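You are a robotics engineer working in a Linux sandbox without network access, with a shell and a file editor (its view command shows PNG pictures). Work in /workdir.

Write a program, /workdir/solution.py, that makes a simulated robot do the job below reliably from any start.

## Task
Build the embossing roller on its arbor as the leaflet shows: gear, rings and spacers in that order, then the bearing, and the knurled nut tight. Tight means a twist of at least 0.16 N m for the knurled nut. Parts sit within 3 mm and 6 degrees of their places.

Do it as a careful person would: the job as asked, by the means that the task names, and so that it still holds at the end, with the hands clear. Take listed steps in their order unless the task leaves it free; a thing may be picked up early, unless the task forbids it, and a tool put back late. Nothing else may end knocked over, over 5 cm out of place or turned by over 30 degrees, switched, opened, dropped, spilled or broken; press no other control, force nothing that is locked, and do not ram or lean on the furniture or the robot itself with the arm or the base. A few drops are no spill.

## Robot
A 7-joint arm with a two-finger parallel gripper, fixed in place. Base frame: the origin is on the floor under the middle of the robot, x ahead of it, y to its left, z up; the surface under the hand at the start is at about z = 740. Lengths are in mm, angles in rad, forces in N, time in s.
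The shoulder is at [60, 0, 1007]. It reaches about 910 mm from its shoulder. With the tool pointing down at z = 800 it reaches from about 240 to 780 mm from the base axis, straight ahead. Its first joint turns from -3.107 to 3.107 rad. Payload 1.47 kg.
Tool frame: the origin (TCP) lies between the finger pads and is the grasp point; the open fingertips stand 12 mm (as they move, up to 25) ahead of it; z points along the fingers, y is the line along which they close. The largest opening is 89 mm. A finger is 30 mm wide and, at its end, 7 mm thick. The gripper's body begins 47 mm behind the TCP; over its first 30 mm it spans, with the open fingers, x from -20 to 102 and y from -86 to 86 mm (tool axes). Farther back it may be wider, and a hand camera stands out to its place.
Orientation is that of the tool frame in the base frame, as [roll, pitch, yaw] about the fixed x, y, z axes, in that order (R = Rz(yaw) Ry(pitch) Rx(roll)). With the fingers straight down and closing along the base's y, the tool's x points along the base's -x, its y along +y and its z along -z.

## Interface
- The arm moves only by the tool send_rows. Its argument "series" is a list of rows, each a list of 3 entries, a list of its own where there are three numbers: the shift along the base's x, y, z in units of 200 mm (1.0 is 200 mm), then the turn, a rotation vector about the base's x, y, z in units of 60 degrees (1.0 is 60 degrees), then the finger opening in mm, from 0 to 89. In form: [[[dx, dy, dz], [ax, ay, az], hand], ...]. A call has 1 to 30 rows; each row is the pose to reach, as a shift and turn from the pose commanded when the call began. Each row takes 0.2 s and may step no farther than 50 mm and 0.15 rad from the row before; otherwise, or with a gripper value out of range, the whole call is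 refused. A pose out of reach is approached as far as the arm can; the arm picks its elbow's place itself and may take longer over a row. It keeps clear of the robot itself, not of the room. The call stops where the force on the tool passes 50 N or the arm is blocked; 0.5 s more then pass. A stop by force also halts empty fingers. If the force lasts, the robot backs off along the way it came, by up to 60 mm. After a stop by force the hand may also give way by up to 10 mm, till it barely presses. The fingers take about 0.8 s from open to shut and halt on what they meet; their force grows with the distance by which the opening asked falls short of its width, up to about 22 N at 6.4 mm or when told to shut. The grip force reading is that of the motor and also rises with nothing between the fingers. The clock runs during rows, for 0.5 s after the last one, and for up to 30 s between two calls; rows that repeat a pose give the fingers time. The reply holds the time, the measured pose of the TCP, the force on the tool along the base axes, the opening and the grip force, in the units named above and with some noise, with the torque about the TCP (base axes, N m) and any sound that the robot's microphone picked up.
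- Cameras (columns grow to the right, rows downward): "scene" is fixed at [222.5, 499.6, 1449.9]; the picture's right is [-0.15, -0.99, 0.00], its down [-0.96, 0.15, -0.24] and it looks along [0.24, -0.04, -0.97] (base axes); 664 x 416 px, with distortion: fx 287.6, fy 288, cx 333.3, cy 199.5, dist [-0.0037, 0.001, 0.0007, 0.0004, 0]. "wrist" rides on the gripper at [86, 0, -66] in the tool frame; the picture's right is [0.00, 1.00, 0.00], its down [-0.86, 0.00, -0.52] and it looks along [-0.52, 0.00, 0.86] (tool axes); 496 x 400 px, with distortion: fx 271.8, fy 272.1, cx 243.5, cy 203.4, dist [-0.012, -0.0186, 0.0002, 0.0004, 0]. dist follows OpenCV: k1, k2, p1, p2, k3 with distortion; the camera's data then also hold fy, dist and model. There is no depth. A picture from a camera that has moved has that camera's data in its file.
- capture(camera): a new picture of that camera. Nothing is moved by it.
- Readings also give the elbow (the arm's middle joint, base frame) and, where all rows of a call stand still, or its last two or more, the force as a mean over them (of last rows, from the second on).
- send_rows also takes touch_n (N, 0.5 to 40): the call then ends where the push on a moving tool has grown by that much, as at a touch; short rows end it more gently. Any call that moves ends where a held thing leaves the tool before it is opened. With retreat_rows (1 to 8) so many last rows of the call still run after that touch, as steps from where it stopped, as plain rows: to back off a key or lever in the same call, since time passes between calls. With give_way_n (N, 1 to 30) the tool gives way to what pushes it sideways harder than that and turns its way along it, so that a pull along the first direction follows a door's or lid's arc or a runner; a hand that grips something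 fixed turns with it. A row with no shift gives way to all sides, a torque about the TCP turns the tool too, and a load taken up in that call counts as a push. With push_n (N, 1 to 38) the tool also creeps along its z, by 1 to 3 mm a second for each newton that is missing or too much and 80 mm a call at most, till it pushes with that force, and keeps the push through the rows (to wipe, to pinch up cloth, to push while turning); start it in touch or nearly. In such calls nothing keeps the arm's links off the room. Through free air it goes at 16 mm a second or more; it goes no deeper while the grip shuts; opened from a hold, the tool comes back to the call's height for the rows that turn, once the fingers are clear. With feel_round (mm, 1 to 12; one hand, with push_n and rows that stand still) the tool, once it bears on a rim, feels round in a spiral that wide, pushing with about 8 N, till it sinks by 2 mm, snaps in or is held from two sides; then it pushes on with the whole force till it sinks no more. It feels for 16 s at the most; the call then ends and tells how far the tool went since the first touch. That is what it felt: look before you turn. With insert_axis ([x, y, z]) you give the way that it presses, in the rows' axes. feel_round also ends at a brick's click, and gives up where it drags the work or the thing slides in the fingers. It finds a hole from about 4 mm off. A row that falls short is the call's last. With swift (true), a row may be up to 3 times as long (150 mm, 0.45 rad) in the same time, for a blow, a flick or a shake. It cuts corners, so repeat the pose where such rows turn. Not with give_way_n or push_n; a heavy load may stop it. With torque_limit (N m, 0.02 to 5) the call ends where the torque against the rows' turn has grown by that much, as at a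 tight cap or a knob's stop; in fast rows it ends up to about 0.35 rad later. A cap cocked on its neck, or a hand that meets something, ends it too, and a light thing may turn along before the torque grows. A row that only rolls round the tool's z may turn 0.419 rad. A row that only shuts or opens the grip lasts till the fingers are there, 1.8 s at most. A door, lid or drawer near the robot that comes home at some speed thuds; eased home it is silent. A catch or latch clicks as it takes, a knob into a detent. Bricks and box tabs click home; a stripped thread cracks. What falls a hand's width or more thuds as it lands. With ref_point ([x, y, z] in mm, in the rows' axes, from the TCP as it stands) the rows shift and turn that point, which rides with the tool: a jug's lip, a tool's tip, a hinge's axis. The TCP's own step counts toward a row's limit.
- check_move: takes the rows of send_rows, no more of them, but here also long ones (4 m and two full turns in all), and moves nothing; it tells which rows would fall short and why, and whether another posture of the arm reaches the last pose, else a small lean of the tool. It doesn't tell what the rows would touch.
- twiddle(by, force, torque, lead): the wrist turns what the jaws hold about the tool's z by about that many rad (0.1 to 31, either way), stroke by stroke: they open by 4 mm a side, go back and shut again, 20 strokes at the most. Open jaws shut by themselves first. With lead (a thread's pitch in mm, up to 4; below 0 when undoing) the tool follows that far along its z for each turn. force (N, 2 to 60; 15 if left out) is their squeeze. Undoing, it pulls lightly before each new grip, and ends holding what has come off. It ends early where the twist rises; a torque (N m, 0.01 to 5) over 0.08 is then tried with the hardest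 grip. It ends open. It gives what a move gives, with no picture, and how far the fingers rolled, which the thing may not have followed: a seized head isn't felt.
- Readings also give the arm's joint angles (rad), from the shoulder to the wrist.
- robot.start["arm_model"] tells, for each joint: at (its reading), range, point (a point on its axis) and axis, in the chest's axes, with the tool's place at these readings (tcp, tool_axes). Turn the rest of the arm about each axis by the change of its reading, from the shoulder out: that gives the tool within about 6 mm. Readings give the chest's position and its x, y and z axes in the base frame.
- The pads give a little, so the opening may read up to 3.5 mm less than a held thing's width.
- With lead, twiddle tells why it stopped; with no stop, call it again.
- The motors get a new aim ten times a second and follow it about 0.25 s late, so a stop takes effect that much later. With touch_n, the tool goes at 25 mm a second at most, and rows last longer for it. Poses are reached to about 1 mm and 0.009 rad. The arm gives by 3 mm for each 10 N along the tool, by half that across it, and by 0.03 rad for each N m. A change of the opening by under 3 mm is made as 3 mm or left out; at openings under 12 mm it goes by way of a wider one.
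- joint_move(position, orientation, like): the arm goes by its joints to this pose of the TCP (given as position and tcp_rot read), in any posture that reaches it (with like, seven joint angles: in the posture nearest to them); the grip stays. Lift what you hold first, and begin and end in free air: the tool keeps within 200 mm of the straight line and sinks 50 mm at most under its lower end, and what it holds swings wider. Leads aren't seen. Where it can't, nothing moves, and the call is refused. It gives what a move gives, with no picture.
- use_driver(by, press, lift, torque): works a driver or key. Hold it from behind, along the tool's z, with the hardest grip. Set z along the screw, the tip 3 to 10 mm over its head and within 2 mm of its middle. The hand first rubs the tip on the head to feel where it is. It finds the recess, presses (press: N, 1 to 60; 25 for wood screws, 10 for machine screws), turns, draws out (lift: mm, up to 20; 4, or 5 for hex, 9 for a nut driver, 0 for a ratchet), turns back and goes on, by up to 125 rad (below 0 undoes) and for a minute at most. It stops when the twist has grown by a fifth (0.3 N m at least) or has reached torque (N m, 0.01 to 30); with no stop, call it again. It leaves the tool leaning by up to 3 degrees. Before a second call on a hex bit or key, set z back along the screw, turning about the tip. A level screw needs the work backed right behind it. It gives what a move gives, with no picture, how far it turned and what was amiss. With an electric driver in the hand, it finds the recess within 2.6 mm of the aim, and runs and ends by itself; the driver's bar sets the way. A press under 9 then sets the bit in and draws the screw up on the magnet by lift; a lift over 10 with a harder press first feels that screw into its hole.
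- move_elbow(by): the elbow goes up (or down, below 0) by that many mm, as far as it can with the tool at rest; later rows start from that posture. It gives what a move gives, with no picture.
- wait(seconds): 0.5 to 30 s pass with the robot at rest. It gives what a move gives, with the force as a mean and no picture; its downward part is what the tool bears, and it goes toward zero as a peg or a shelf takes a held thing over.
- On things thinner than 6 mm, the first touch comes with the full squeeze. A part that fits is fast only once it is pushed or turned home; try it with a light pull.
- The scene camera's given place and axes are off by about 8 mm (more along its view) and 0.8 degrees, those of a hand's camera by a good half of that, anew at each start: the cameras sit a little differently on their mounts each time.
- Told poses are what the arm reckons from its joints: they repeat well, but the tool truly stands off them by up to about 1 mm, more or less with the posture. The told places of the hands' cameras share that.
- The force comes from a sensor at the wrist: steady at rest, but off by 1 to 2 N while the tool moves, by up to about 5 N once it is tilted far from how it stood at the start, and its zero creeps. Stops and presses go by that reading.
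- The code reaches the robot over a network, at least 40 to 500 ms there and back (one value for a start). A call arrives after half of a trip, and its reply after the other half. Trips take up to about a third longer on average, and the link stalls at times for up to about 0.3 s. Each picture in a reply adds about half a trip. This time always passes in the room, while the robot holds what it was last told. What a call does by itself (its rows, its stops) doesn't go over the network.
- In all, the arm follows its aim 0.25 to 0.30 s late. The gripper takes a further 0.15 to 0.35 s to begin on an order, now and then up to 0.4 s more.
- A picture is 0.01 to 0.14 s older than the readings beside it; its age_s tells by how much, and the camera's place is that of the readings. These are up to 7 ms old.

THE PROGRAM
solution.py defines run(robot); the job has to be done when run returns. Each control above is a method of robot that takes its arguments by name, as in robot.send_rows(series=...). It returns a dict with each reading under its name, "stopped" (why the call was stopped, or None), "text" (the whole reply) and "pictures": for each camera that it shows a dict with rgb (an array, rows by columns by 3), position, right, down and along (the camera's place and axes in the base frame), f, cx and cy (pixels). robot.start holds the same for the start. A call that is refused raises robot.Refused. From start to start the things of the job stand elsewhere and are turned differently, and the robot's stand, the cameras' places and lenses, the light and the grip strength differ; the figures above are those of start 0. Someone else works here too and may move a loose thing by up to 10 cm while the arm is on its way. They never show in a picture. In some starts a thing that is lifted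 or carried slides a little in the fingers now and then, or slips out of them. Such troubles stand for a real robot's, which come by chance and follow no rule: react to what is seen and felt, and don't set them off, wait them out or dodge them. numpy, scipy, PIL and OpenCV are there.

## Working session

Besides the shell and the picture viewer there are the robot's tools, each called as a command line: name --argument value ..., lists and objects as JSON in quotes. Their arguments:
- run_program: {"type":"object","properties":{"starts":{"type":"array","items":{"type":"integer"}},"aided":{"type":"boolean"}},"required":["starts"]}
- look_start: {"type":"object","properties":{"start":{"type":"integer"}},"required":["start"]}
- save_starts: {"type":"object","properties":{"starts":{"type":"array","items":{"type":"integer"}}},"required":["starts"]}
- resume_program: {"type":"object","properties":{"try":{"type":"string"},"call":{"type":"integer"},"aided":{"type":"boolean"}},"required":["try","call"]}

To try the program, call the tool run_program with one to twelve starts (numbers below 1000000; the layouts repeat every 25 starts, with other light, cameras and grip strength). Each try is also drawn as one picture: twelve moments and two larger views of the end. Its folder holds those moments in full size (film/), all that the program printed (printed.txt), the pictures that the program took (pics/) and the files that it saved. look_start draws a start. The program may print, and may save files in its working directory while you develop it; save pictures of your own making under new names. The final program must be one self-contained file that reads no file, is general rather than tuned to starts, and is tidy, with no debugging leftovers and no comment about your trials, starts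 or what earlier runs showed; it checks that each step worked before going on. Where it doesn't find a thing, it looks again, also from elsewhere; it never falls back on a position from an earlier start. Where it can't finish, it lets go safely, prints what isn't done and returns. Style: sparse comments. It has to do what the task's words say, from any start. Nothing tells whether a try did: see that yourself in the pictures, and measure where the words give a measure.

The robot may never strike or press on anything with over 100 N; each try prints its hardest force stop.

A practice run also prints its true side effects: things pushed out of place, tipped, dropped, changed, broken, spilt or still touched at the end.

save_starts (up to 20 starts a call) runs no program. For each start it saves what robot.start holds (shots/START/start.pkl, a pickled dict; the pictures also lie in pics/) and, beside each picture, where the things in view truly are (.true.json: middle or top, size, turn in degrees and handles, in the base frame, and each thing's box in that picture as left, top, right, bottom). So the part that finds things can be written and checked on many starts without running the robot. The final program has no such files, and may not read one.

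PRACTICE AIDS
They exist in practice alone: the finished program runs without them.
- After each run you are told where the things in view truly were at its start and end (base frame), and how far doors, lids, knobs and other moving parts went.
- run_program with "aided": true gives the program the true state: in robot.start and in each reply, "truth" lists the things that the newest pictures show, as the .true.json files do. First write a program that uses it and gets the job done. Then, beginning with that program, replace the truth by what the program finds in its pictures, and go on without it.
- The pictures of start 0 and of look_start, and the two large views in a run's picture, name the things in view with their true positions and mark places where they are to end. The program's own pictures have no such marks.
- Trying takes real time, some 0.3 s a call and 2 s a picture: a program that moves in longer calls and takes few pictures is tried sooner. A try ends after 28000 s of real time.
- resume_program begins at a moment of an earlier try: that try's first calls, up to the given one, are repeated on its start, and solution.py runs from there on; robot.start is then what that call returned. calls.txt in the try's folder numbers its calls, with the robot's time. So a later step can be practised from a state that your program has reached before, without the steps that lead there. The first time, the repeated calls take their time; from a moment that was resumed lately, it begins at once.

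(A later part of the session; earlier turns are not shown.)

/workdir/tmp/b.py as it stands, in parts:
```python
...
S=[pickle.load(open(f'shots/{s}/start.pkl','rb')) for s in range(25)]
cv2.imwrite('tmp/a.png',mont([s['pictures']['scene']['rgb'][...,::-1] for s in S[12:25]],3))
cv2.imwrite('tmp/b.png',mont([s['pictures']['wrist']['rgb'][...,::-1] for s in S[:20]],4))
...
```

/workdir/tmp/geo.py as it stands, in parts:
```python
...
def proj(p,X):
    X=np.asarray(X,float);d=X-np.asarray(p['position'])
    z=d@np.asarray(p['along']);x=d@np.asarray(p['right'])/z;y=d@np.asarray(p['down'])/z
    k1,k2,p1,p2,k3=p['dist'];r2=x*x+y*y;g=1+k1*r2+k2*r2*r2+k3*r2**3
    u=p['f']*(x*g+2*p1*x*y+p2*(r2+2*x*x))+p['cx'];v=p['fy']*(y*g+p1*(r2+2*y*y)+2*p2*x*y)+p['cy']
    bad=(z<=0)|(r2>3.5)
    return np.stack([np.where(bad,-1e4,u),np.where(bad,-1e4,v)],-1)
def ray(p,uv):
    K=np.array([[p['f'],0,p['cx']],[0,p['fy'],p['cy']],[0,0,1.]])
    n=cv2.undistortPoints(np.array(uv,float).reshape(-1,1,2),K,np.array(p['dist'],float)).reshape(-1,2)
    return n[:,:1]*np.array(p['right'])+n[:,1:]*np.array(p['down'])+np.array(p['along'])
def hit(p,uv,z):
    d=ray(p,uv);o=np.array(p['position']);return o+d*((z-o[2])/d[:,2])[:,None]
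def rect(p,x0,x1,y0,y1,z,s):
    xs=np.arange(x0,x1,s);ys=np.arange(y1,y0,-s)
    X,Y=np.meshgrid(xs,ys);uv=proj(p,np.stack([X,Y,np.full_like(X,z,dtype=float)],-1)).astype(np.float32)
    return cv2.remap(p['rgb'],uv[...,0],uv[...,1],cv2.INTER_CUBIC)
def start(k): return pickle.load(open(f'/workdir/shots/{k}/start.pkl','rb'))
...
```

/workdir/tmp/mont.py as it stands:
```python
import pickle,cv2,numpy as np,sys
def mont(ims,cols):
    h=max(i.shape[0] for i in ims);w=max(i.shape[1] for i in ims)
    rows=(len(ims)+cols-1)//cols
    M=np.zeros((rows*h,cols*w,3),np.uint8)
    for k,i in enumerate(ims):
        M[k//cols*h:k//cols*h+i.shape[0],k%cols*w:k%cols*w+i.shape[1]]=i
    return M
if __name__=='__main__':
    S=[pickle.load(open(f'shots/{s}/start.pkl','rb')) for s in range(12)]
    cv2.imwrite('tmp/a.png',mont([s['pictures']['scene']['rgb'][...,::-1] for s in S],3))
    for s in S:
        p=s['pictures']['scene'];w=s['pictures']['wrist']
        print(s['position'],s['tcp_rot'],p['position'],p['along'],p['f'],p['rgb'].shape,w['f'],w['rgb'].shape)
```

View /workdir/tmp/a.png

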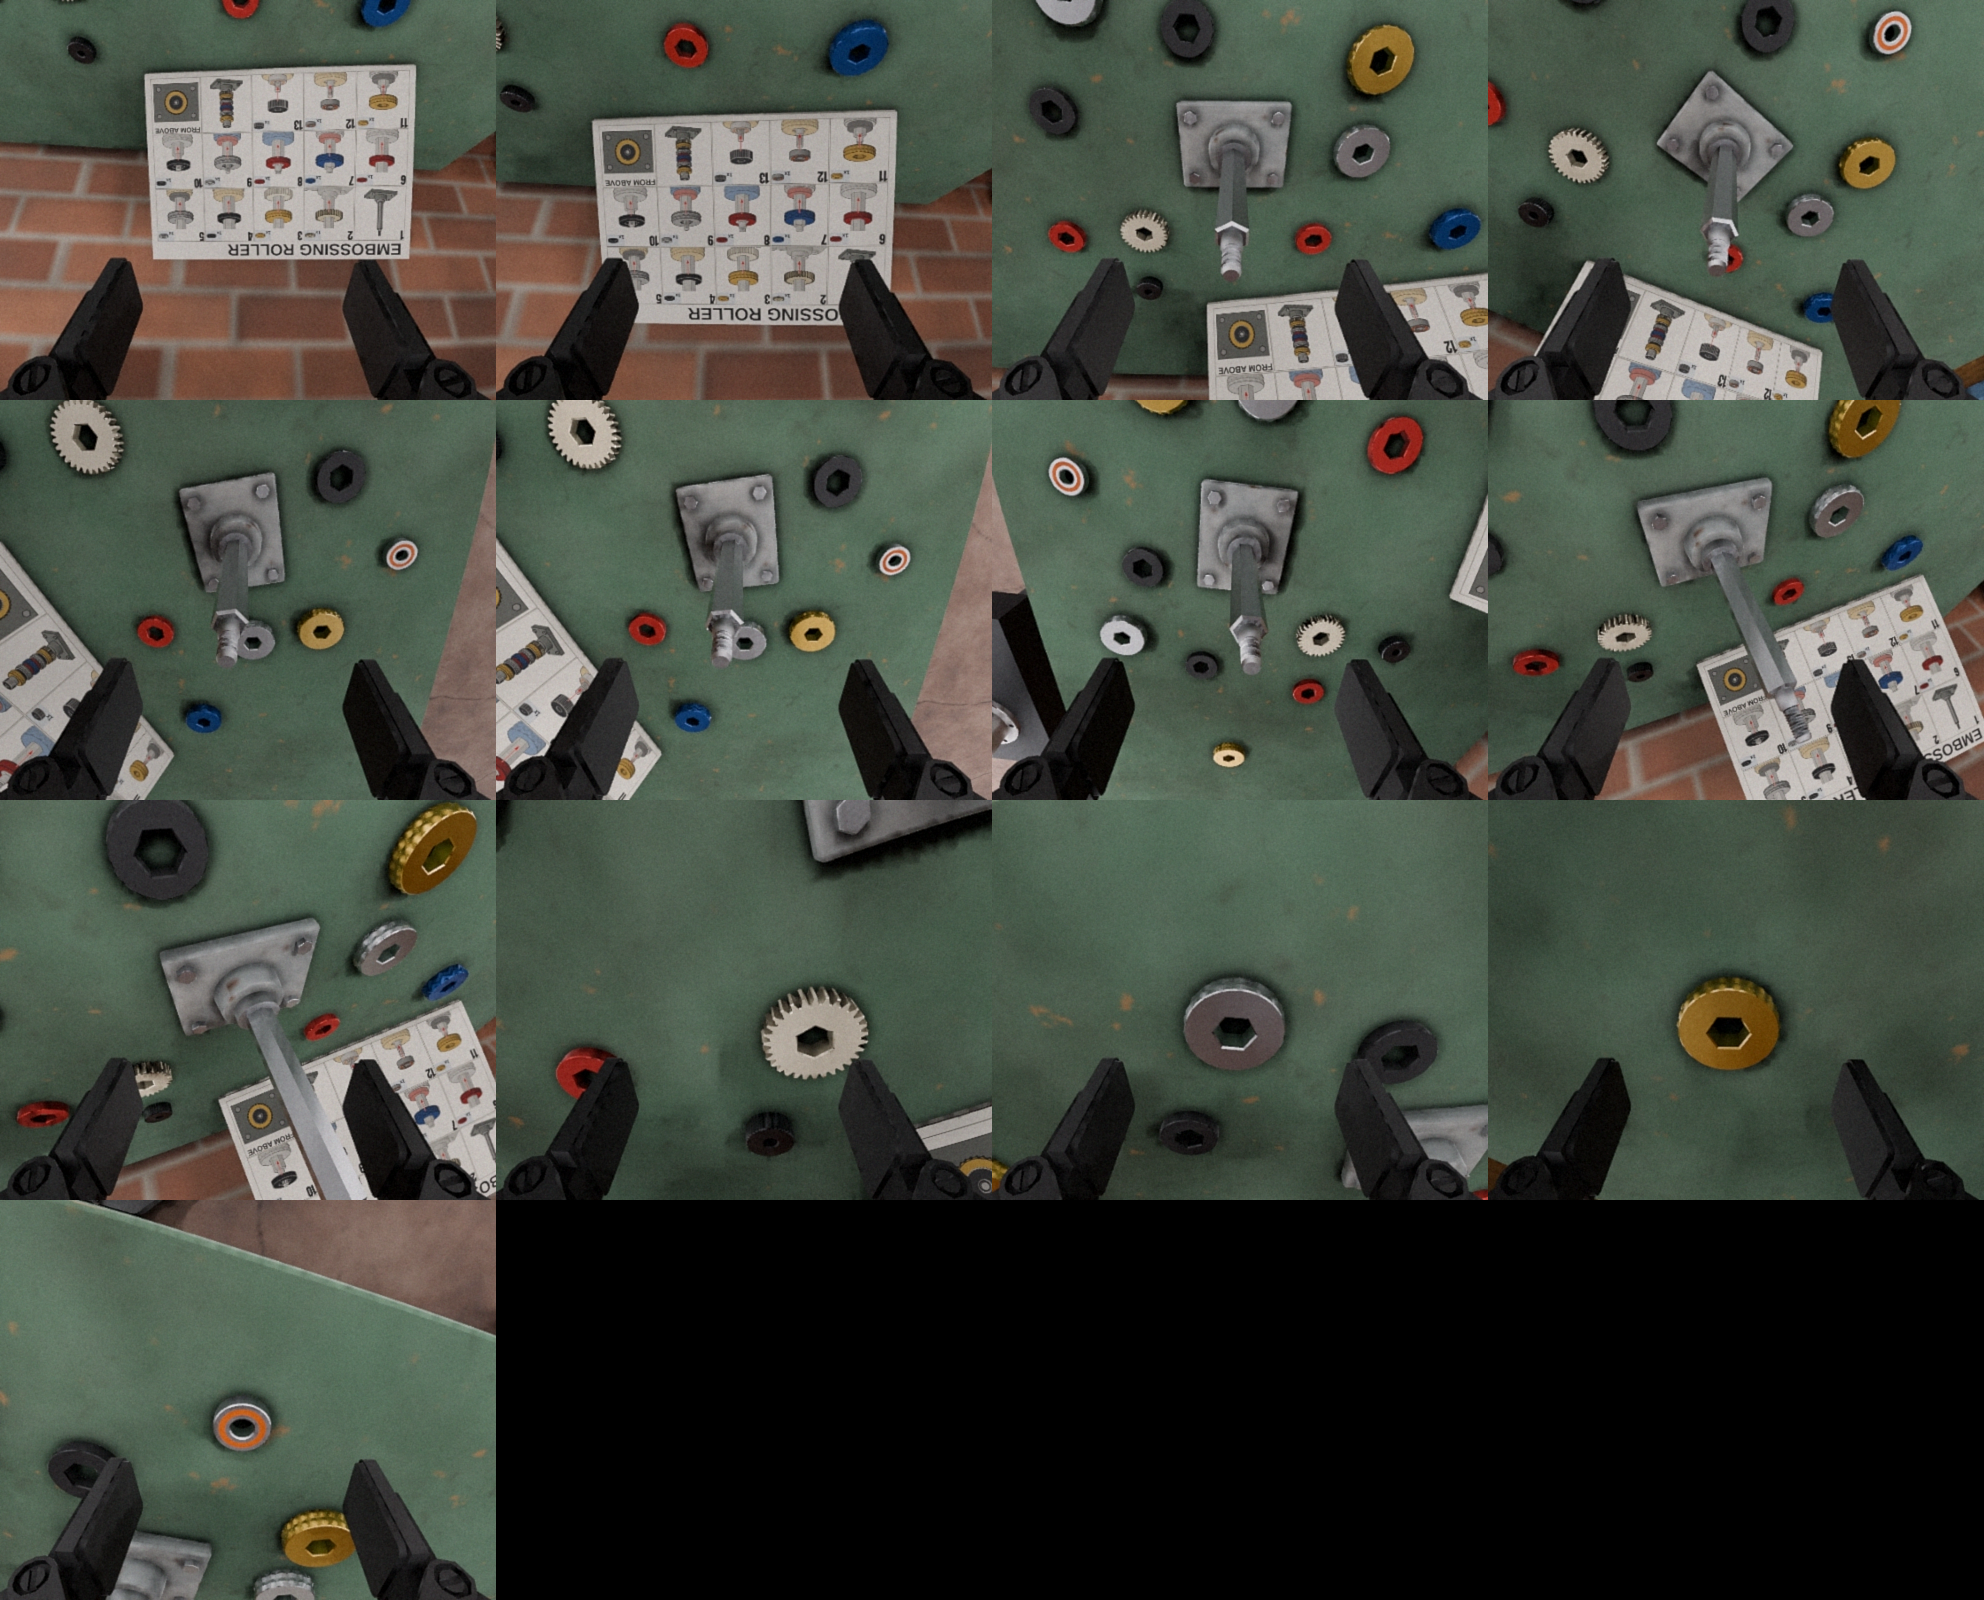

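```bash
cd /workdir; cat > tmp/c.py <<'E'
import sys; sys.path.insert(0,'tmp')
from geo import *
L=pickle.load(open('runs/004_start2/log.pkl','rb'))
P=[r['pictures']['wrist'] for n,r in L]
def crop(i,x,y,w,h,s):
    im=cv2.resize(P[i]['rgb'][y:y+h,x:x+w,::-1],None,fx=s,fy=s,interpolation=cv2.INTER_CUBIC)
    for u in range((x+9)//10*10,x+w,10):
        cv2.line(im,(int((u-x+.5)*s),0),(int((u-x+.5)*s),8),(0,255,255));
        if u%20==0: cv2.putText(im,str(u),(int((u-x)*s)-10,22),0,.4,(0,255,255))
    for v in range((y+9)//10*10,y+h,10):
        cv2.line(im,(0,int((v-y+.5)*s)),(8,int((v-y+.5)*s)),(0,255,255));
        if v%20==0: cv2.putText(im,str(v),(10,int((v-y)*s)+6),0,.4,(0,255,255))
    return im
cv2.imwrite('tmp/a.png',mont([crop(2,175,90,130,200,5),crop(6,195,75,110,205,5),crop(7,200,140,135,220,5)],3))
E
python3 tmp/c.py
```

```text
(no output)
```

View /workdir/tmp/a.png

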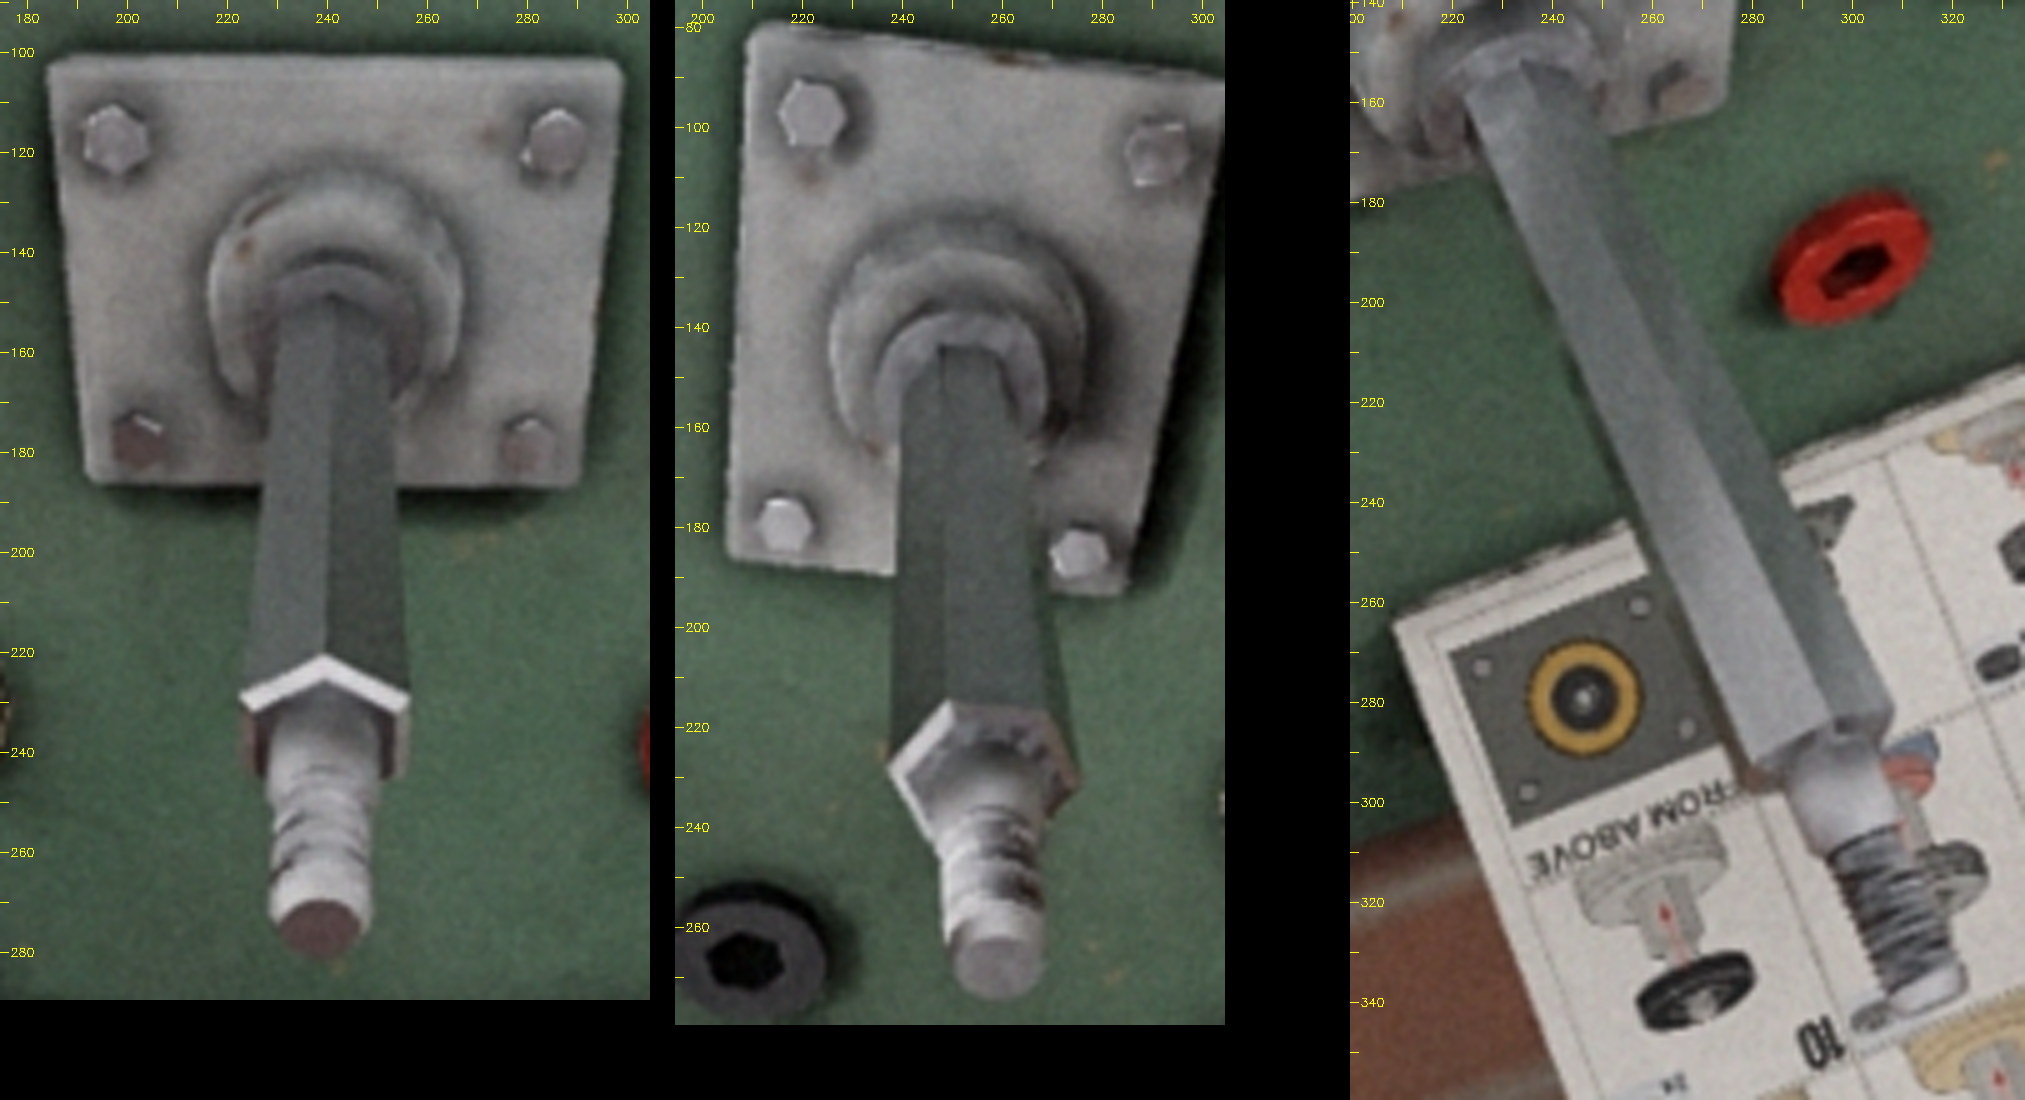

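```bash
cd /workdir; cat > tmp/c.py <<'E'
import sys; sys.path.insert(0,'tmp')
from geo import *
np.set_printoptions(precision=1,suppress=True)
L=pickle.load(open('runs/004_start2/log.pkl','rb'))
P=[r['pictures']['wrist'] for n,r in L]
def tri(obs):
    A=np.zeros((3,3));b=np.zeros(3)
    for i,uv in obs:
        d=ray(P[i],[uv])[0];d/=np.linalg.norm(d);M=np.eye(3)-np.outer(d,d);A+=M;b+=M@np.array(P[i]['position'])
    X=np.linalg.solve(A,b)
    return X,[ (proj(P[i],X)-uv).round(1) for i,uv in obs]
print('tip',tri([(2,(239.3,275.3)),(6,(259.5,268.3))]))
print('tip',tri([(2,(239.3,275.3)),(6,(259.5,268.3)),(7,(315,338.5))]))
print('hexv',tri([(2,(239.4,220.3)),(6,(275.8,230.5)),(7,(295.3,282.5))]))
print('hexv2',tri([(2,(256.5,229)),(6,(269,216.5))]))
print('hexfoot',tri([(2,(240.8,148.3)),(7,(234,152))]))
print('bolts',tri([(2,(286,117.5)),(6,(291,106))]),tri([(2,(197.5,117.5)),(6,(275.5,185))]))
for z in (750,752):
  print(z,hit(P[2],[(184,103.5),(299.5,104),(290.3,187),(191.5,186.7)],z))
for z in (890,895,900):
  print(z,hit(P[2],[(222.5,228.7),(239.4,220.3),(256.5,229),(228,237),(250.5,237)],z))
print(hit(P[2],[(228.5,268),(249,268),(231.5,275),(247,275)],921))
print(hit(P[6],[(225.5,145),(276.5,145)],768),hit(P[6],[(234.5,153),(269,153)],774))
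ims=[]
for i in (9,10,11,12):
    T=L[i][1]['truth'];p=P[i]
    c0=hit(p,[(243,230)],750)[0]
    t=min(T,key=lambda t:np.hypot(*(np.array(t['centre'])-c0)[:2]))
    c=t['centre'];print(t)
    ims.append(rect(p,c[0]-40,c[0]+40,c[1]-40,c[1]+40,t['foot_top_z'][1],0.2)[...,::-1].copy())
p=P[9];ims.append(rect(p,673-40,673+40,230-40,230+40,754,0.2)[...,::-1].copy())
p=P[8];ims.append(rect(p,355-40,355+40,310-40,310+40,749,0.2)[...,::-1].copy())
for im in ims:
    cv2.circle(im,(200,200),3,(0,255,255),-1)
    for k in range(0,400,50): cv2.line(im,(k,0),(k,10),(0,255,255));cv2.line(im,(0,k),(10,k),(0,255,255))
cv2.imwrite('tmp/a.png',mont(ims,3))
E
python3 tmp/c.py
```

```text
tip (array([459. , 349.9, 924.8]), [array([ 0.2, -0.4]), array([0.3, 0.5])])
tip (array([459.8, 349.1, 922.9]), [array([-1.5, -2.1]), array([ 1.5, -0.9]), array([1.4, 1.6])])
hexv (array([463. , 350.2, 888.3]), [array([ 1.3, 13.6]), array([-12.4,  -7.8]), array([-5.5,  0.2])])
hexv2 (array([462.8, 357.7, 888.5]), [array([-3.1,  4.9]), array([-3.9, -4.7])])
hexfoot (array([448.8, 350. , 780. ]), [array([ 0.5, -0.3]), array([-0.4,  0.4])])
bolts (array([464.2, 392. , 732.9]), [array([-5.7, 29.6]), array([-30.1,  -9.4])]) (array([468.3, 295.6, 712.6]), [array([-3. , 26.8]), array([-23. ,  -8.4])])
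750 [[416.1 296.  750. ]
 [416.1 404.5 750. ]
 [503.9 403.9 750. ]
 [503.9 294.9 750. ]]
752 [[415.7 296.4 752. ]
 [415.8 404.1 752. ]
 [502.9 403.5 752. ]
 [502.9 295.3 752. ]]
890 [[458.  339.8 890. ]
 [452.1 349.5 890. ]
 [458.2 359.3 890. ]
 [464.  342.8 890. ]
 [464.  355.9 890. ]]
895 [[454.3 340.2 895. ]
 [448.7 349.6 895. ]
 [454.5 359.  895. ]
 [460.1 343.1 895. ]
 [460.  355.8 895. ]]
900 [[450.6 340.7 900. ]
 [445.2 349.6 900. ]
 [450.8 358.6 900. ]
 [456.2 343.4 900. ]
 [456.1 355.6 900. ]]
[[458.4 344.6 921. ]
 [458.3 354.4 921. ]
 [463.  345.9 921. ]
 [463.  353.5 921. ]]
[[434.3 351.5 768. ]
 [482.  356.5 768. ]] [[443.4 346.7 774. ]
 [475.4 350.1 774. ]]
{'name': 'drive gear', 'centre': [596.0, 285.0, 746.0], 'size': [58.0, 58.0, 12.0], 'yaw': 78.0, 'tilt': 0, 'foot_top_z': [740.0, 752.0]}
{'name': 'steel quilting ring', 'centre': [325.0, 214.0, 747.0], 'size': [56.0, 56.0, 14.0], 'yaw': -131.0, 'tilt': 0, 'foot_top_z': [740.0, 754.0]}
{'name': 'brass dot ring', 'centre': [483.0, -37.0, 747.0], 'size': [56.0, 56.0, 14.0], 'yaw': -170.0, 'tilt': 0, 'foot_top_z': [740.0, 754.0]}
{'name': 'ball bearing', 'centre': [291.0, 395.0, 745.0], 'size': [32.0, 32.0, 10.0], 'yaw': 179.0, 'tilt': 0, 'foot_top_z': [740.0, 750.0]}
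```

View /workdir/tmp/a.png

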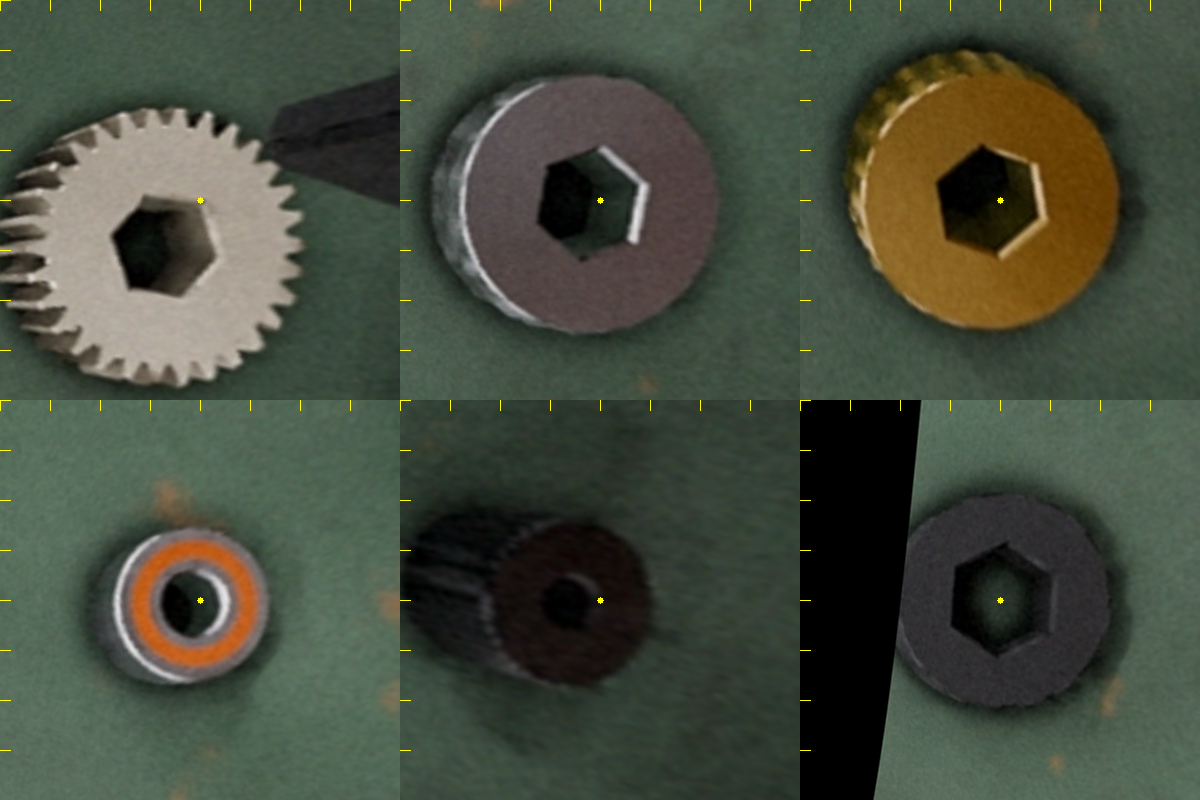

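```bash
cd /workdir; cat > tmp/base.py <<'E'
import numpy as np, pickle, time
from scipy.spatial.transform import Rotation as Rot
np.set_printoptions(precision=2,suppress=True,linewidth=200)
def wrap(a,p=2*np.pi): return (a+p/2)%p-p/2
def pose(r): return np.array(r['position'],float), Rot.from_euler('xyz',r['tcp_rot']).as_matrix()
def tool(yaw,tilt=0):
    return (Rot.from_euler('z',yaw)*Rot.from_euler('y',-tilt)).as_matrix()@np.diag([1.,-1,-1])
def az(p): return np.arctan2(p[1],p[0]-60)
class A:
    def __init__(s,robot):
        s.robot=robot;s.r=robot.start;s.p,s.R=pose(s.r);s.w=89;s.log=[]
    def send(s,poses,tag='',**kw):
        for i in range(0,len(poses),30):
            ch=poses[i:i+30]
            rows=[[((p-s.p)/200).tolist(),(Rot.from_matrix(R@s.R.T).as_rotvec()/(np.pi/3)).tolist(),float(s.w)] for p,R in ch]
            s.r=s.robot.send_rows(series=rows,**kw);s.p,s.R=ch[-1]
            s.show(tag)
            if s.r['stopped']: s.p,s.R=pose(s.r);break
    def show(s,tag=''):
        p1,R1=pose(s.r);r=s.r
        extra=[l for l in r['text'].split('\n') if l.split(':')[0] not in ('time','position','tcp_rot','force','moment','width','grip_force','joint angles','elbow','chest position','chest axes',"joints allow a turn about the tool's z of")]
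        print(tag,r['time'],p1,'e',(p1-s.p),Rot.from_matrix(R1@s.R.T).as_rotvec()*1000,'F',r['force'],r['moment'],r['width'],r['grip_force'],r['stopped'] or '',extra or '')
    def go(s,p,R=None,w=None,step=40,hold=0,tag='',**kw):
        R=s.R if R is None else R; s.w=s.w if w is None else w
        d=np.array(p,float)-s.p;a=Rot.from_matrix(R@s.R.T).as_rotvec()
        n=max(1,int(np.ceil(max(np.linalg.norm(d)/step,np.linalg.norm(a)/.14))))
        P=[(s.p+d*k/n,Rot.from_rotvec(a*k/n).as_matrix()@s.R) for k in range(1,n+1)]
        s.send(P+P[-1:]*hold,tag,**kw)
    def fly(s,p,yaw,tilt=0,w=None):
        s.w=s.w if w is None else w
        p=np.array(p,float);y0=np.arctan2(-s.R[0,1]*-1,-s.R[1,1]);t0=np.arcsin(s.R[2,0])
        y0=np.arctan2(s.R[0,1],-s.R[1,1])
        y1=y0+(az(p)+wrap(yaw-az(p)))-(az(s.p)+wrap(y0-az(s.p)))
        n=max(1,int(np.ceil(max(np.linalg.norm(p-s.p)/40,np.hypot(y1-y0,tilt-t0)/.14))))
        s.send([(s.p+(p-s.p)*k/n,tool(y0+(y1-y0)*k/n,t0+(tilt-t0)*k/n)) for k in range(1,n+1)],'fly')
    def snap(s,name,cam='wrist'):
        r=s.robot.capture(camera=cam);r['reading']=s.r;s.log.append((name,r));return r
    def save(s): pickle.dump(s.log,open('log.pkl','wb'))
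E
cat tmp/base.py > solution.py; cat >> solution.py <<'E'
def run(robot):
    a=A(robot);ar=np.array([460.,350,0]);Z=np.array([0,0,1.])
    a.fly(ar+1000*Z,np.pi/2)
    a.go(a.p,hold=3,tag='hold')
    a.go(a.p,hold=3,tag='hold')
    for k in range(3): a.go(a.p+[.3,0,0],tag='small')
    a.go(a.p,w=0,hold=4);a.snap('shut')
    a.go(ar+960*Z)
    a.go(ar+930*Z,step=2,touch_n=3,tag='touch')
    a.go(a.p,hold=3,tag='hold')
    a.go(ar+960*Z)
    a.go(a.p,w=40,hold=3)
    for yaw in (np.pi/2,np.pi/6,-np.pi/6,-np.pi/2):
        a.fly(ar+960*Z,yaw);a.snap('above')
        a.go(ar+900*Z,hold=3,step=15,tag='around')
        a.go(a.p,w=10,hold=6,tag='pinch')
        a.go(a.p,hold=3,tag='pinch');a.snap('pinch')
        a.go(a.p,w=40,hold=4,tag='open')
        a.go(ar+960*Z)
    a.fly(ar+960*Z,np.pi/6,w=66)
    a.go(ar+890*Z,step=15)
    a.go(ar+850*Z,step=2,touch_n=3,tag='palm');a.snap('palm','scene')
    a.go(ar+1000*Z)
    a.fly([400,100,900],0.3)
    for w in (89,66,56,44,32,10):
        a.go([400,30,780],w=w,hold=4);a.snap(f'w{w}')
        a.go([400,30,745],step=2,touch_n=2,tag=f'table{w}')
        a.go(a.p,hold=3,tag='hold')
        a.go([400,30,780])
    a.save()
E
```

```text
(no output)
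```

run_program --starts '[2]'

```text
start 2: the program ran to its end; ended at 117 s after 81 calls; force stops 0; side effects: none; picture: runs/005_start2/film.png
truly, at the start (base frame, mm): drive gear middle [571.0, 240.0, 746.0], turned 83.0 degrees; brass dot ring middle [378.0, 480.0, 747.0], turned -95.0 degrees; black spacer middle [425.0, 171.0, 744.0], turned -165.0 degrees; steel quilting ring middle [325.0, 214.0, 747.0], turned -131.0 degrees; red spacer middle [582.0, 452.0, 744.0], turned -7.0 degrees; blued wave ring middle [563.0, 629.0, 747.0], turned 42.0 degrees; red spacer middle [582.0, 137.0, 744.0], turned 12.0 degrees; steel quilting ring middle [463.0, 484.0, 747.0], turned 85.0 degrees; black spacer middle [355.0, 310.0, 744.0], turned -64.0 degrees; brass dot ring middle [483.0, -37.0, 747.0], turned -170.0 degrees; ball bearing middle [291.0, 395.0, 745.0], turned 179.0 degrees; knurled nut middle [673.0, 230.0, 747.0], turned -69.0 degrees
truly, at the end (base frame, mm): drive gear middle [571.0, 240.0, 746.0], turned 83.0 degrees; brass dot ring middle [378.0, 480.0, 747.0], turned -95.0 degrees; black spacer middle [425.0, 171.0, 744.0], turned -165.0 degrees; steel quilting ring middle [325.0, 214.0, 747.0], turned -131.0 degrees; red spacer middle [582.0, 452.0, 744.0], turned -7.0 degrees; blued wave ring middle [563.0, 629.0, 747.0], turned 42.0 degrees; red spacer middle [582.0, 137.0, 744.0], turned 12.0 degrees; steel quilting ring middle [463.0, 484.0, 747.0], turned 85.0 degrees; brass dot ring middle [483.0, -37.0, 747.0], turned -170.0 degrees; knurled nut middle [673.0, 230.0, 747.0], turned -69.0 degrees
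.02, 0.02] 55.6 0.0  
 98.8 [399.5  29.3 780. ] e [-0.5 -0.7  0. ] [-6.5   0.07 -0.02] F [0.3, 0.4, -0.3] [-0.05, 0.05, 0.01] 43.5 0.0  ['mean force: [0.15, 0.22, -0.26]']
table44 101.6 [399.4  29.4 764. ] e [-0.6 -0.6 19. ] [-6.5   0.07 -0.02] F [0.1, 0.4, 0.4] [-0.07, 0.05, 0.01] 43.5 0.2 stopped in row 10: the force on the tool changed by as much as was asked; the commanded pose now lies on the row's line, as far along as the tool got ["stopped in row 10: the force on the tool changed by as much as was asked; the commanded pose now lies on the row's line, as far along as the tool got"]
hold 103.0 [399.4  29.4 764. ] e [0. 0. 0.] [0. 0. 0.] F [-0.2, 0.2, 0.3] [-0.04, 0.03, 0.02] 43.5 0.7  ['mean force: [-0.12, 0.27, 0.28]']
 103.8 [399.6  29.7 779.9] e [-0.4 -0.3 -0.1] [-0.36 -2.21 -2.  ] F [-0.1, 0.1, -0.5] [-0.02, -0.01, 0.01] 43.5 0.1  
 105.8 [399.7  29.6 779.9] e [-0.3 -0.4 -0.1] [-0.36 -2.21 -2.  ] F [0.0, 0.4, -0.6] [-0.06, 0.01, 0.01] 31.6 0.1  ['mean force: [0.12, 0.24, -0.54]']
table32 108.4 [399.4  29.5 765.1] e [-0.6 -0.5 20.1] [ 7.82  2.43 -1.98] F [0.3, 0.4, 0.4] [0.0, 0.05, 0.02] 31.6 0.0 stopped in row 10: the force on the tool changed by as much as was asked; the commanded pose now lies on the row's line, as far along as the tool got ["stopped in row 10: the force on the tool changed by as much as was asked; the commanded pose now lies on the row's line, as far along as the tool got"]
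hold 109.8 [399.4  29.5 765.1] e [0. 0. 0.] [0. 0. 0.] F [-0.1, 0.6, 0.5] [-0.06, 0.02, 0.02] 31.6 0.1  ['mean force: [0.2, 0.43, 0.47]']
 110.6 [400.9  30.1 779.8] e [ 0.9  0.1 -0.2] [0. 0. 0.] F [0.4, 0.0, 0.1] [0.0, 0.06, 0.02] 31.6 0.1  
 112.6 [400.3  29.8 779.8] e [ 0.3 -0.2 -0.2] [-3.7  -2.19 -0.01] F [0.0, 0.0, -0.1] [0.01, 0.0, 0.02] 9.2 0.0  ['mean force: [0.13, 0.03, -0.19]']
table10 115.2 [400.2  30.5 765.3] e [ 0.2  0.5 20.3] [-4.29 -0.28 -0.01] F [-0.2, 0.3, 0.8] [-0.03, 0.03, 0.02] 9.2 0.0 stopped in row 10: the force on the tool changed by as much as was asked; the commanded pose now lies on the row's line, as far along as the tool got ["stopped in row 10: the force on the tool changed by as much as was asked; the commanded pose now lies on the row's line, as far along as the tool got"]
hold 116.6 [400.2  30.5 765.3] e [0. 0. 0.] [ 0.59 -1.91  0.  ] F [0.0, 0.5, 0.1] [-0.05, 0.04, 0.01] 9.5 0.0  ['mean force: [0.07, 0.4, 0.21]']
 117.4 [400.3  29.7 779.5] e [ 0.3 -0.3 -0.5] [ 0.59 -1.91  0.  ] F [0.1, -0.1, -0.4] [0.01, 0.01, 0.0] 9.2 0.0
```

```bash
cd /workdir; sed -e 's/stopped in row.*/STOP/' runs/005_start2/printed.txt | cut -c1-175 | grep -v -E '^( |fly|open)' | head -40
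```

```text
hold 4.4 [460.5 349.9 999.8] e [ 0.5 -0.1 -0.2] [ 4.    0.59 -1.8 ] F [0.2, 0.1, -0.1] [-0.03, 0.03, 0.01] 88.7 0.0  ['mean force: [0.05, 0.08, -0.22]']
hold 5.8 [460.5 349.9 999.8] e [ 0.5 -0.1 -0.2] [ 4.    0.59 -1.8 ] F [0.0, 0.1, -0.2] [-0.03, 0.01, 0.01] 88.7 0.0  ['mean force: [0.06, 0.11, -0.24]']
small 6.6 [460.5 349.9 999.8] e [ 0.2 -0.1 -0.2] [ 4.    0.59 -1.8 ] F [0.0, 0.2, -0.5] [-0.04, 0.01, 0.01] 88.7 0.2  
small 7.4 [460.5 349.9 999.8] e [-0.1 -0.1 -0.2] [ 4.    0.59 -1.8 ] F [0.1, 0.1, -0.3] [-0.02, 0.02, 0.01] 88.7 0.2  
small 8.2 [460.5 349.9 999.8] e [-0.4 -0.1 -0.2] [ 4.    0.59 -1.8 ] F [0.2, 0.1, -0.4] [-0.02, 0.04, 0.01] 88.7 0.0  
touch 14.1 [460.  349.8 950.8] e [ 0.  -0.2 20.8] [ 4.    1.59 -1.79] F [-0.4, -0.1, 0.5] [-0.02, 0.0, 0.0] 0.0 21.3 STOP
hold 15.5 [460.1 349.9 950.8] e [0.1 0.1 0. ] [-0. -1. -0.] F [0.0, 0.0, 0.2] [0.0, 0.02, 0.0] 0.0 21.0  ['mean force: [-0.09, -0.07, 0.19]']
around 21.4 [460.2 349.6 899.5] e [ 0.2 -0.4 -0.5] [-3.   -1.59 -1.79] F [0.0, 0.3, -0.2] [-0.04, 0.01, 0.01] 40.0 0.1  ['mean force: [-0.08, 0.15, -0.41]']
pinch 24.0 [460.  350.7 899.5] e [ 0.   0.7 -0.5] [-3.   -1.59 -1.79] F [0.9, 0.9, -0.1] [0.0, -0.39, -0.13] 21.9 27.4  ['mean force: [0.47, 0.39, -0.05]']
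pinch 25.4 [460.  350.7 899.5] e [ 0.   0.7 -0.5] [-3.   -1.59 -1.79] F [0.4, 0.5, 0.3] [0.03, 0.07, 0.17] 21.9 27.9  ['mean force: [0.82, 0.65, 0.07]']
around 32.9 [460.4 350.3 900. ] e [0.4 0.3 0. ] [-1.85  2.39  1.4 ] F [0.0, 0.1, 0.1] [-0.03, 0.0, 0.02] 39.6 0.1  ['mean force: [0.02, 0.23, -0.28]']
pinch 35.5 [460.4 350.3 900.1] e [0.4 0.3 0.1] [-1.85  2.39  1.4 ] F [0.1, 0.5, -0.2] [-0.03, 0.02, 0.12] 21.9 27.6  ['mean force: [0.0, 0.11, 0.01]']
pinch 36.9 [460.4 350.3 900.1] e [0.4 0.3 0.1] [-1.85  2.39  1.4 ] F [0.1, 0.5, 0.0] [-0.03, 0.02, 0.12] 21.9 28.6  ['mean force: [0.06, 0.13, 0.02]']
around 44.3 [460.5 349.9 899.6] e [ 0.5 -0.1 -0.4] [3.01 4.04 1.6 ] F [0.0, 0.0, -0.2] [0.01, 0.0, 0.01] 39.6 0.1  ['mean force: [0.15, 0.37, -0.35]']
pinch 46.7 [460.4 349.8 899.6] e [ 0.4 -0.2 -0.4] [1.12 5.13 1.6 ] F [0.8, 0.4, -0.2] [0.03, 0.03, 0.11] 21.9 27.6  ['mean force: [-0.28, -0.18, 0.36]']
pinch 48.1 [460.4 349.8 899.6] e [ 0.4 -0.2 -0.4] [1.12 5.13 1.6 ] F [-0.2, -0.6, 0.0] [0.33, -0.2, 0.03] 21.9 28.0  ['mean force: [-0.28, -0.28, 0.44]']
around 55.7 [460.5 349.9 899.4] e [ 0.5 -0.1 -0.6] [7.  1.6 1.8] F [0.3, 0.4, -0.3] [-0.06, 0.06, 0.01] 39.6 0.1  ['mean force: [0.21, 0.43, -0.26]']
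pinch 58.3 [460.2 349.9 899.5] e [ 0.2 -0.1 -0.5] [7.  1.6 1.8] F [0.4, 0.0, 0.5] [-0.06, 0.41, 0.01] 21.9 27.6  ['mean force: [-0.03, 0.25, 0.03]']
pinch 59.7 [460.2 349.9 899.5] e [ 0.2 -0.1 -0.5] [7.  1.6 1.8] F [-0.3, 0.3, -0.4] [0.01, -0.2, 0.08] 21.9 28.0  ['mean force: [-0.05, 0.2, 0.04]']
palm 70.1 [460.7 350.2 879.6] e [ 0.7  0.2 29.6] [-3.88  3.53  0.41] F [-0.2, -0.3, 0.5] [0.01, 0.0, 0.02] 65.6 0.0 STOP
table89 79.8 [399.7  29.8 752.5] e [-0.3 -0.2  7.5] [ 2.71 -3.35  2.  ] F [-0.3, 0.6, 1.1] [-0.09, 0.01, 0.0] 88.7 0.3 STOP
hold 81.2 [399.7  29.8 752.5] e [0. 0. 0.] [-0. -0.  2.] F [0.3, 0.5, 0.6] [-0.08, -0.01, 0.03] 88.7 0.3  ['mean force: [0.29, 0.6, 0.76]']
table66 87.3 [399.8  30.1 760.2] e [-0.2  0.1 15.2] [-7.16 -1.18 -0.03] F [0.0, -0.3, 1.0] [0.02, 0.05, 0.03] 65.6 0.0 STOP
hold 88.8 [399.8  30.1 760.2] e [0. 0. 0.] [0. 0. 0.] F [-0.2, -0.3, 0.4] [0.01, 0.0, 0.02] 65.6 0.1  ['mean force: [0.01, -0.22, 0.57]']
table56 94.4 [400.7  30.6 762.1] e [ 0.7  0.6 17.1] [7.45 0.23 0.03] F [0.2, 0.6, 0.3] [-0.06, 0.0, 0.03] 55.6 0.0 STOP
hold 95.8 [400.5  30.5 762.1] e [-0.2 -0.1  0. ] [0. 0. 0.] F [0.1, 0.2, 0.3] [-0.04, -0.01, 0.03] 55.6 0.2  ['mean force: [0.23, 0.34, 0.34]']
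table44 101.6 [399.4  29.4 764. ] e [-0.6 -0.6 19. ] [-6.5   0.07 -0.02] F [0.1, 0.4, 0.4] [-0.07, 0.05, 0.01] 43.5 0.2 STOP
hold 103.0 [399.4  29.4 764. ] e [0. 0. 0.] [0. 0. 0.] F [-0.2, 0.2, 0.3] [-0.04, 0.03, 0.02] 43.5 0.7  ['mean force: [-0.12, 0.27, 0.28]']
table32 108.4 [399.4  29.5 765.1] e [-0.6 -0.5 20.1] [ 7.82  2.43 -1.98] F [0.3, 0.4, 0.4] [0.0, 0.05, 0.02] 31.6 0.0 STOP
hold 109.8 [399.4  29.5 765.1] e [0. 0. 0.] [0. 0. 0.] F [-0.1, 0.6, 0.5] [-0.06, 0.02, 0.02] 31.6 0.1  ['mean force: [0.2, 0.43, 0.47]']
table10 115.2 [400.2  30.5 765.3] e [ 0.2  0.5 20.3] [-4.29 -0.28 -0.01] F [-0.2, 0.3, 0.8] [-0.03, 0.03, 0.02] 9.2 0.0 STOP
hold 116.6 [400.2  30.5 765.3] e [0. 0. 0.] [ 0.59 -1.91  0.  ] F [0.0, 0.5, 0.1] [-0.05, 0.04, 0.01] 9.5 0.0  ['mean force: [0.07, 0.4, 0.21]']
```

```bash
cd /workdir; python3 - <<'E'
s=open('tmp/base.py').read()
s=s.replace("r['stopped'] or '',extra or '')","[e[:150] for e in extra if not e.startswith('mean')] or '')")
open('tmp/base.py','w').write(s)
E
cat tmp/base.py > solution.py; cat >> solution.py <<'E'
ORDER=['drive gear','brass dot ring','black spacer','steel quilting ring','red spacer','blued wave ring','red spacer','steel quilting ring','black spacer','brass dot ring','ball bearing','knurled nut']
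def ahead(w): return np.interp(w,[10,32,44,56,66,89],[25.3,25.1,24,22.1,20.2,12.5])
def run(robot):
    a=A(robot);ar=np.array([460.2,350.1,0]);Z=np.array([0,0,1.])
    errs=[(0,0,0),(1,0,0),(0,0,3),(0,0,6),(1.5,0,0),(0,0,0),(0,0,12),(2.5,0,0),(0,0,0),(0,0,0),(0,0,0),(0,0,0)]
    known={i:t for i,t in enumerate(robot.start['truth'])}
    def find(name,c):
        T=[t for t in a.snap('look')['truth'] if t['name']==name and t['centre'][2]<760]
        return min(T,key=lambda t:np.hypot(*(np.array(t['centre'])-c)[:2]))
    for i,name in enumerate(ORDER):
        t=known[i];print('=====',name,errs[i])
        c=np.array(t['centre'],float);D=t['size'][0];c[2]=0
        if np.hypot(c[0]-60,c[1])>715:
            y=az(c);u=np.array([np.cos(y),np.sin(y),0]);tilt=0.5;zt=tool(y,tilt)[:,2]
            a.fly(c-u*40+960*Z,y,tilt,w=D+20)
            zc=740+2+ahead(D)*np.cos(tilt)+15*np.sin(tilt);g=c+zc*Z-u*15*np.sin(tilt)
            a.go(g+50*Z);a.snap('far');a.go(g,step=10,touch_n=4);a.go(a.p,w=0,hold=5);a.snap('farheld')
            a.go(g+30*Z,step=10);a.go(g+30*Z-u*100+[-50,0,0]);a.go(a.p-30*Z,step=5,touch_n=4);a.go(a.p,w=D+20,hold=3);a.go(a.p+200*Z)
            c=c-u*100+[-50,0,0]
        v=c-ar;y=np.arctan2(v[1],v[0])
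        if abs(wrap(y-az(c)))>2.5: y=az(c)+2.5*np.sign(wrap(y-az(c)))
        a.fly(c+960*Z,y,w=D+18)
        for k in range(4):
            a.go(c+800*Z);t=find(name,c);c1=np.array(t['centre'],float);c1[2]=0
            if np.linalg.norm(c1-c)<1.5: break
            c=c1
        zg=740+ahead(D)+1.5
        a.go(c+zg*Z,step=10,hold=1,tag='down');a.snap('pre')
        a.go(a.p,w=0,tag='grip');a.snap('grip')
        a.go(c+970*Z,tag='lift')
        dy=wrap(np.radians(-(t['yaw']+30)),np.pi/3)
        y2=az(ar)+wrap(y+dy-az(ar),np.pi/3)+np.radians(errs[i][2])
        e=np.array([errs[i][0],errs[i][1],0])
        a.fly(ar+e+962*Z,y2);a.snap('held')
        if name=='knurled nut':
            a.go(ar+925*Z,step=2,touch_n=4,tag='nut');a.snap('nut')
            for k in range(3):
                a.r=robot.twiddle(by=31,force=15,torque=0.25,lead=1.5);a.p,a.R=pose(a.r);a.show('tw');print(a.r['text']);a.snap('tw')
                if a.r['stopped']: break
        else:
            a.go(ar+e+930*Z,step=3,touch_n=4,tag='tip')
            if not a.r['stopped']: a.go(ar+e+883*Z,step=3,touch_n=8,tag='hex')
            a.go(a.p,hold=2,tag='hold');a.snap('in')
            if a.p[2]>900 and i<7:
                a.go(a.p,hold=3,push_n=8,give_way_n=2,tag='push');a.p,a.R=pose(a.r)
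                if a.p[2]>905:
                    a.go(a.p,tool(y2-np.radians(errs[i][2])),push_n=8,give_way_n=2,hold=4,tag='turn');a.p,a.R=pose(a.r)
        a.go(a.p,w=D+16,hold=2,tag='open')
        a.go([a.p[0],a.p[1],962]);r=a.snap('after')
        print([(t['name'],t['centre'],t['yaw'],t['tilt']) for t in r['truth'] if t['centre'][2]>760][-1:])
    a.save()
E
```

```text
(no output)
```

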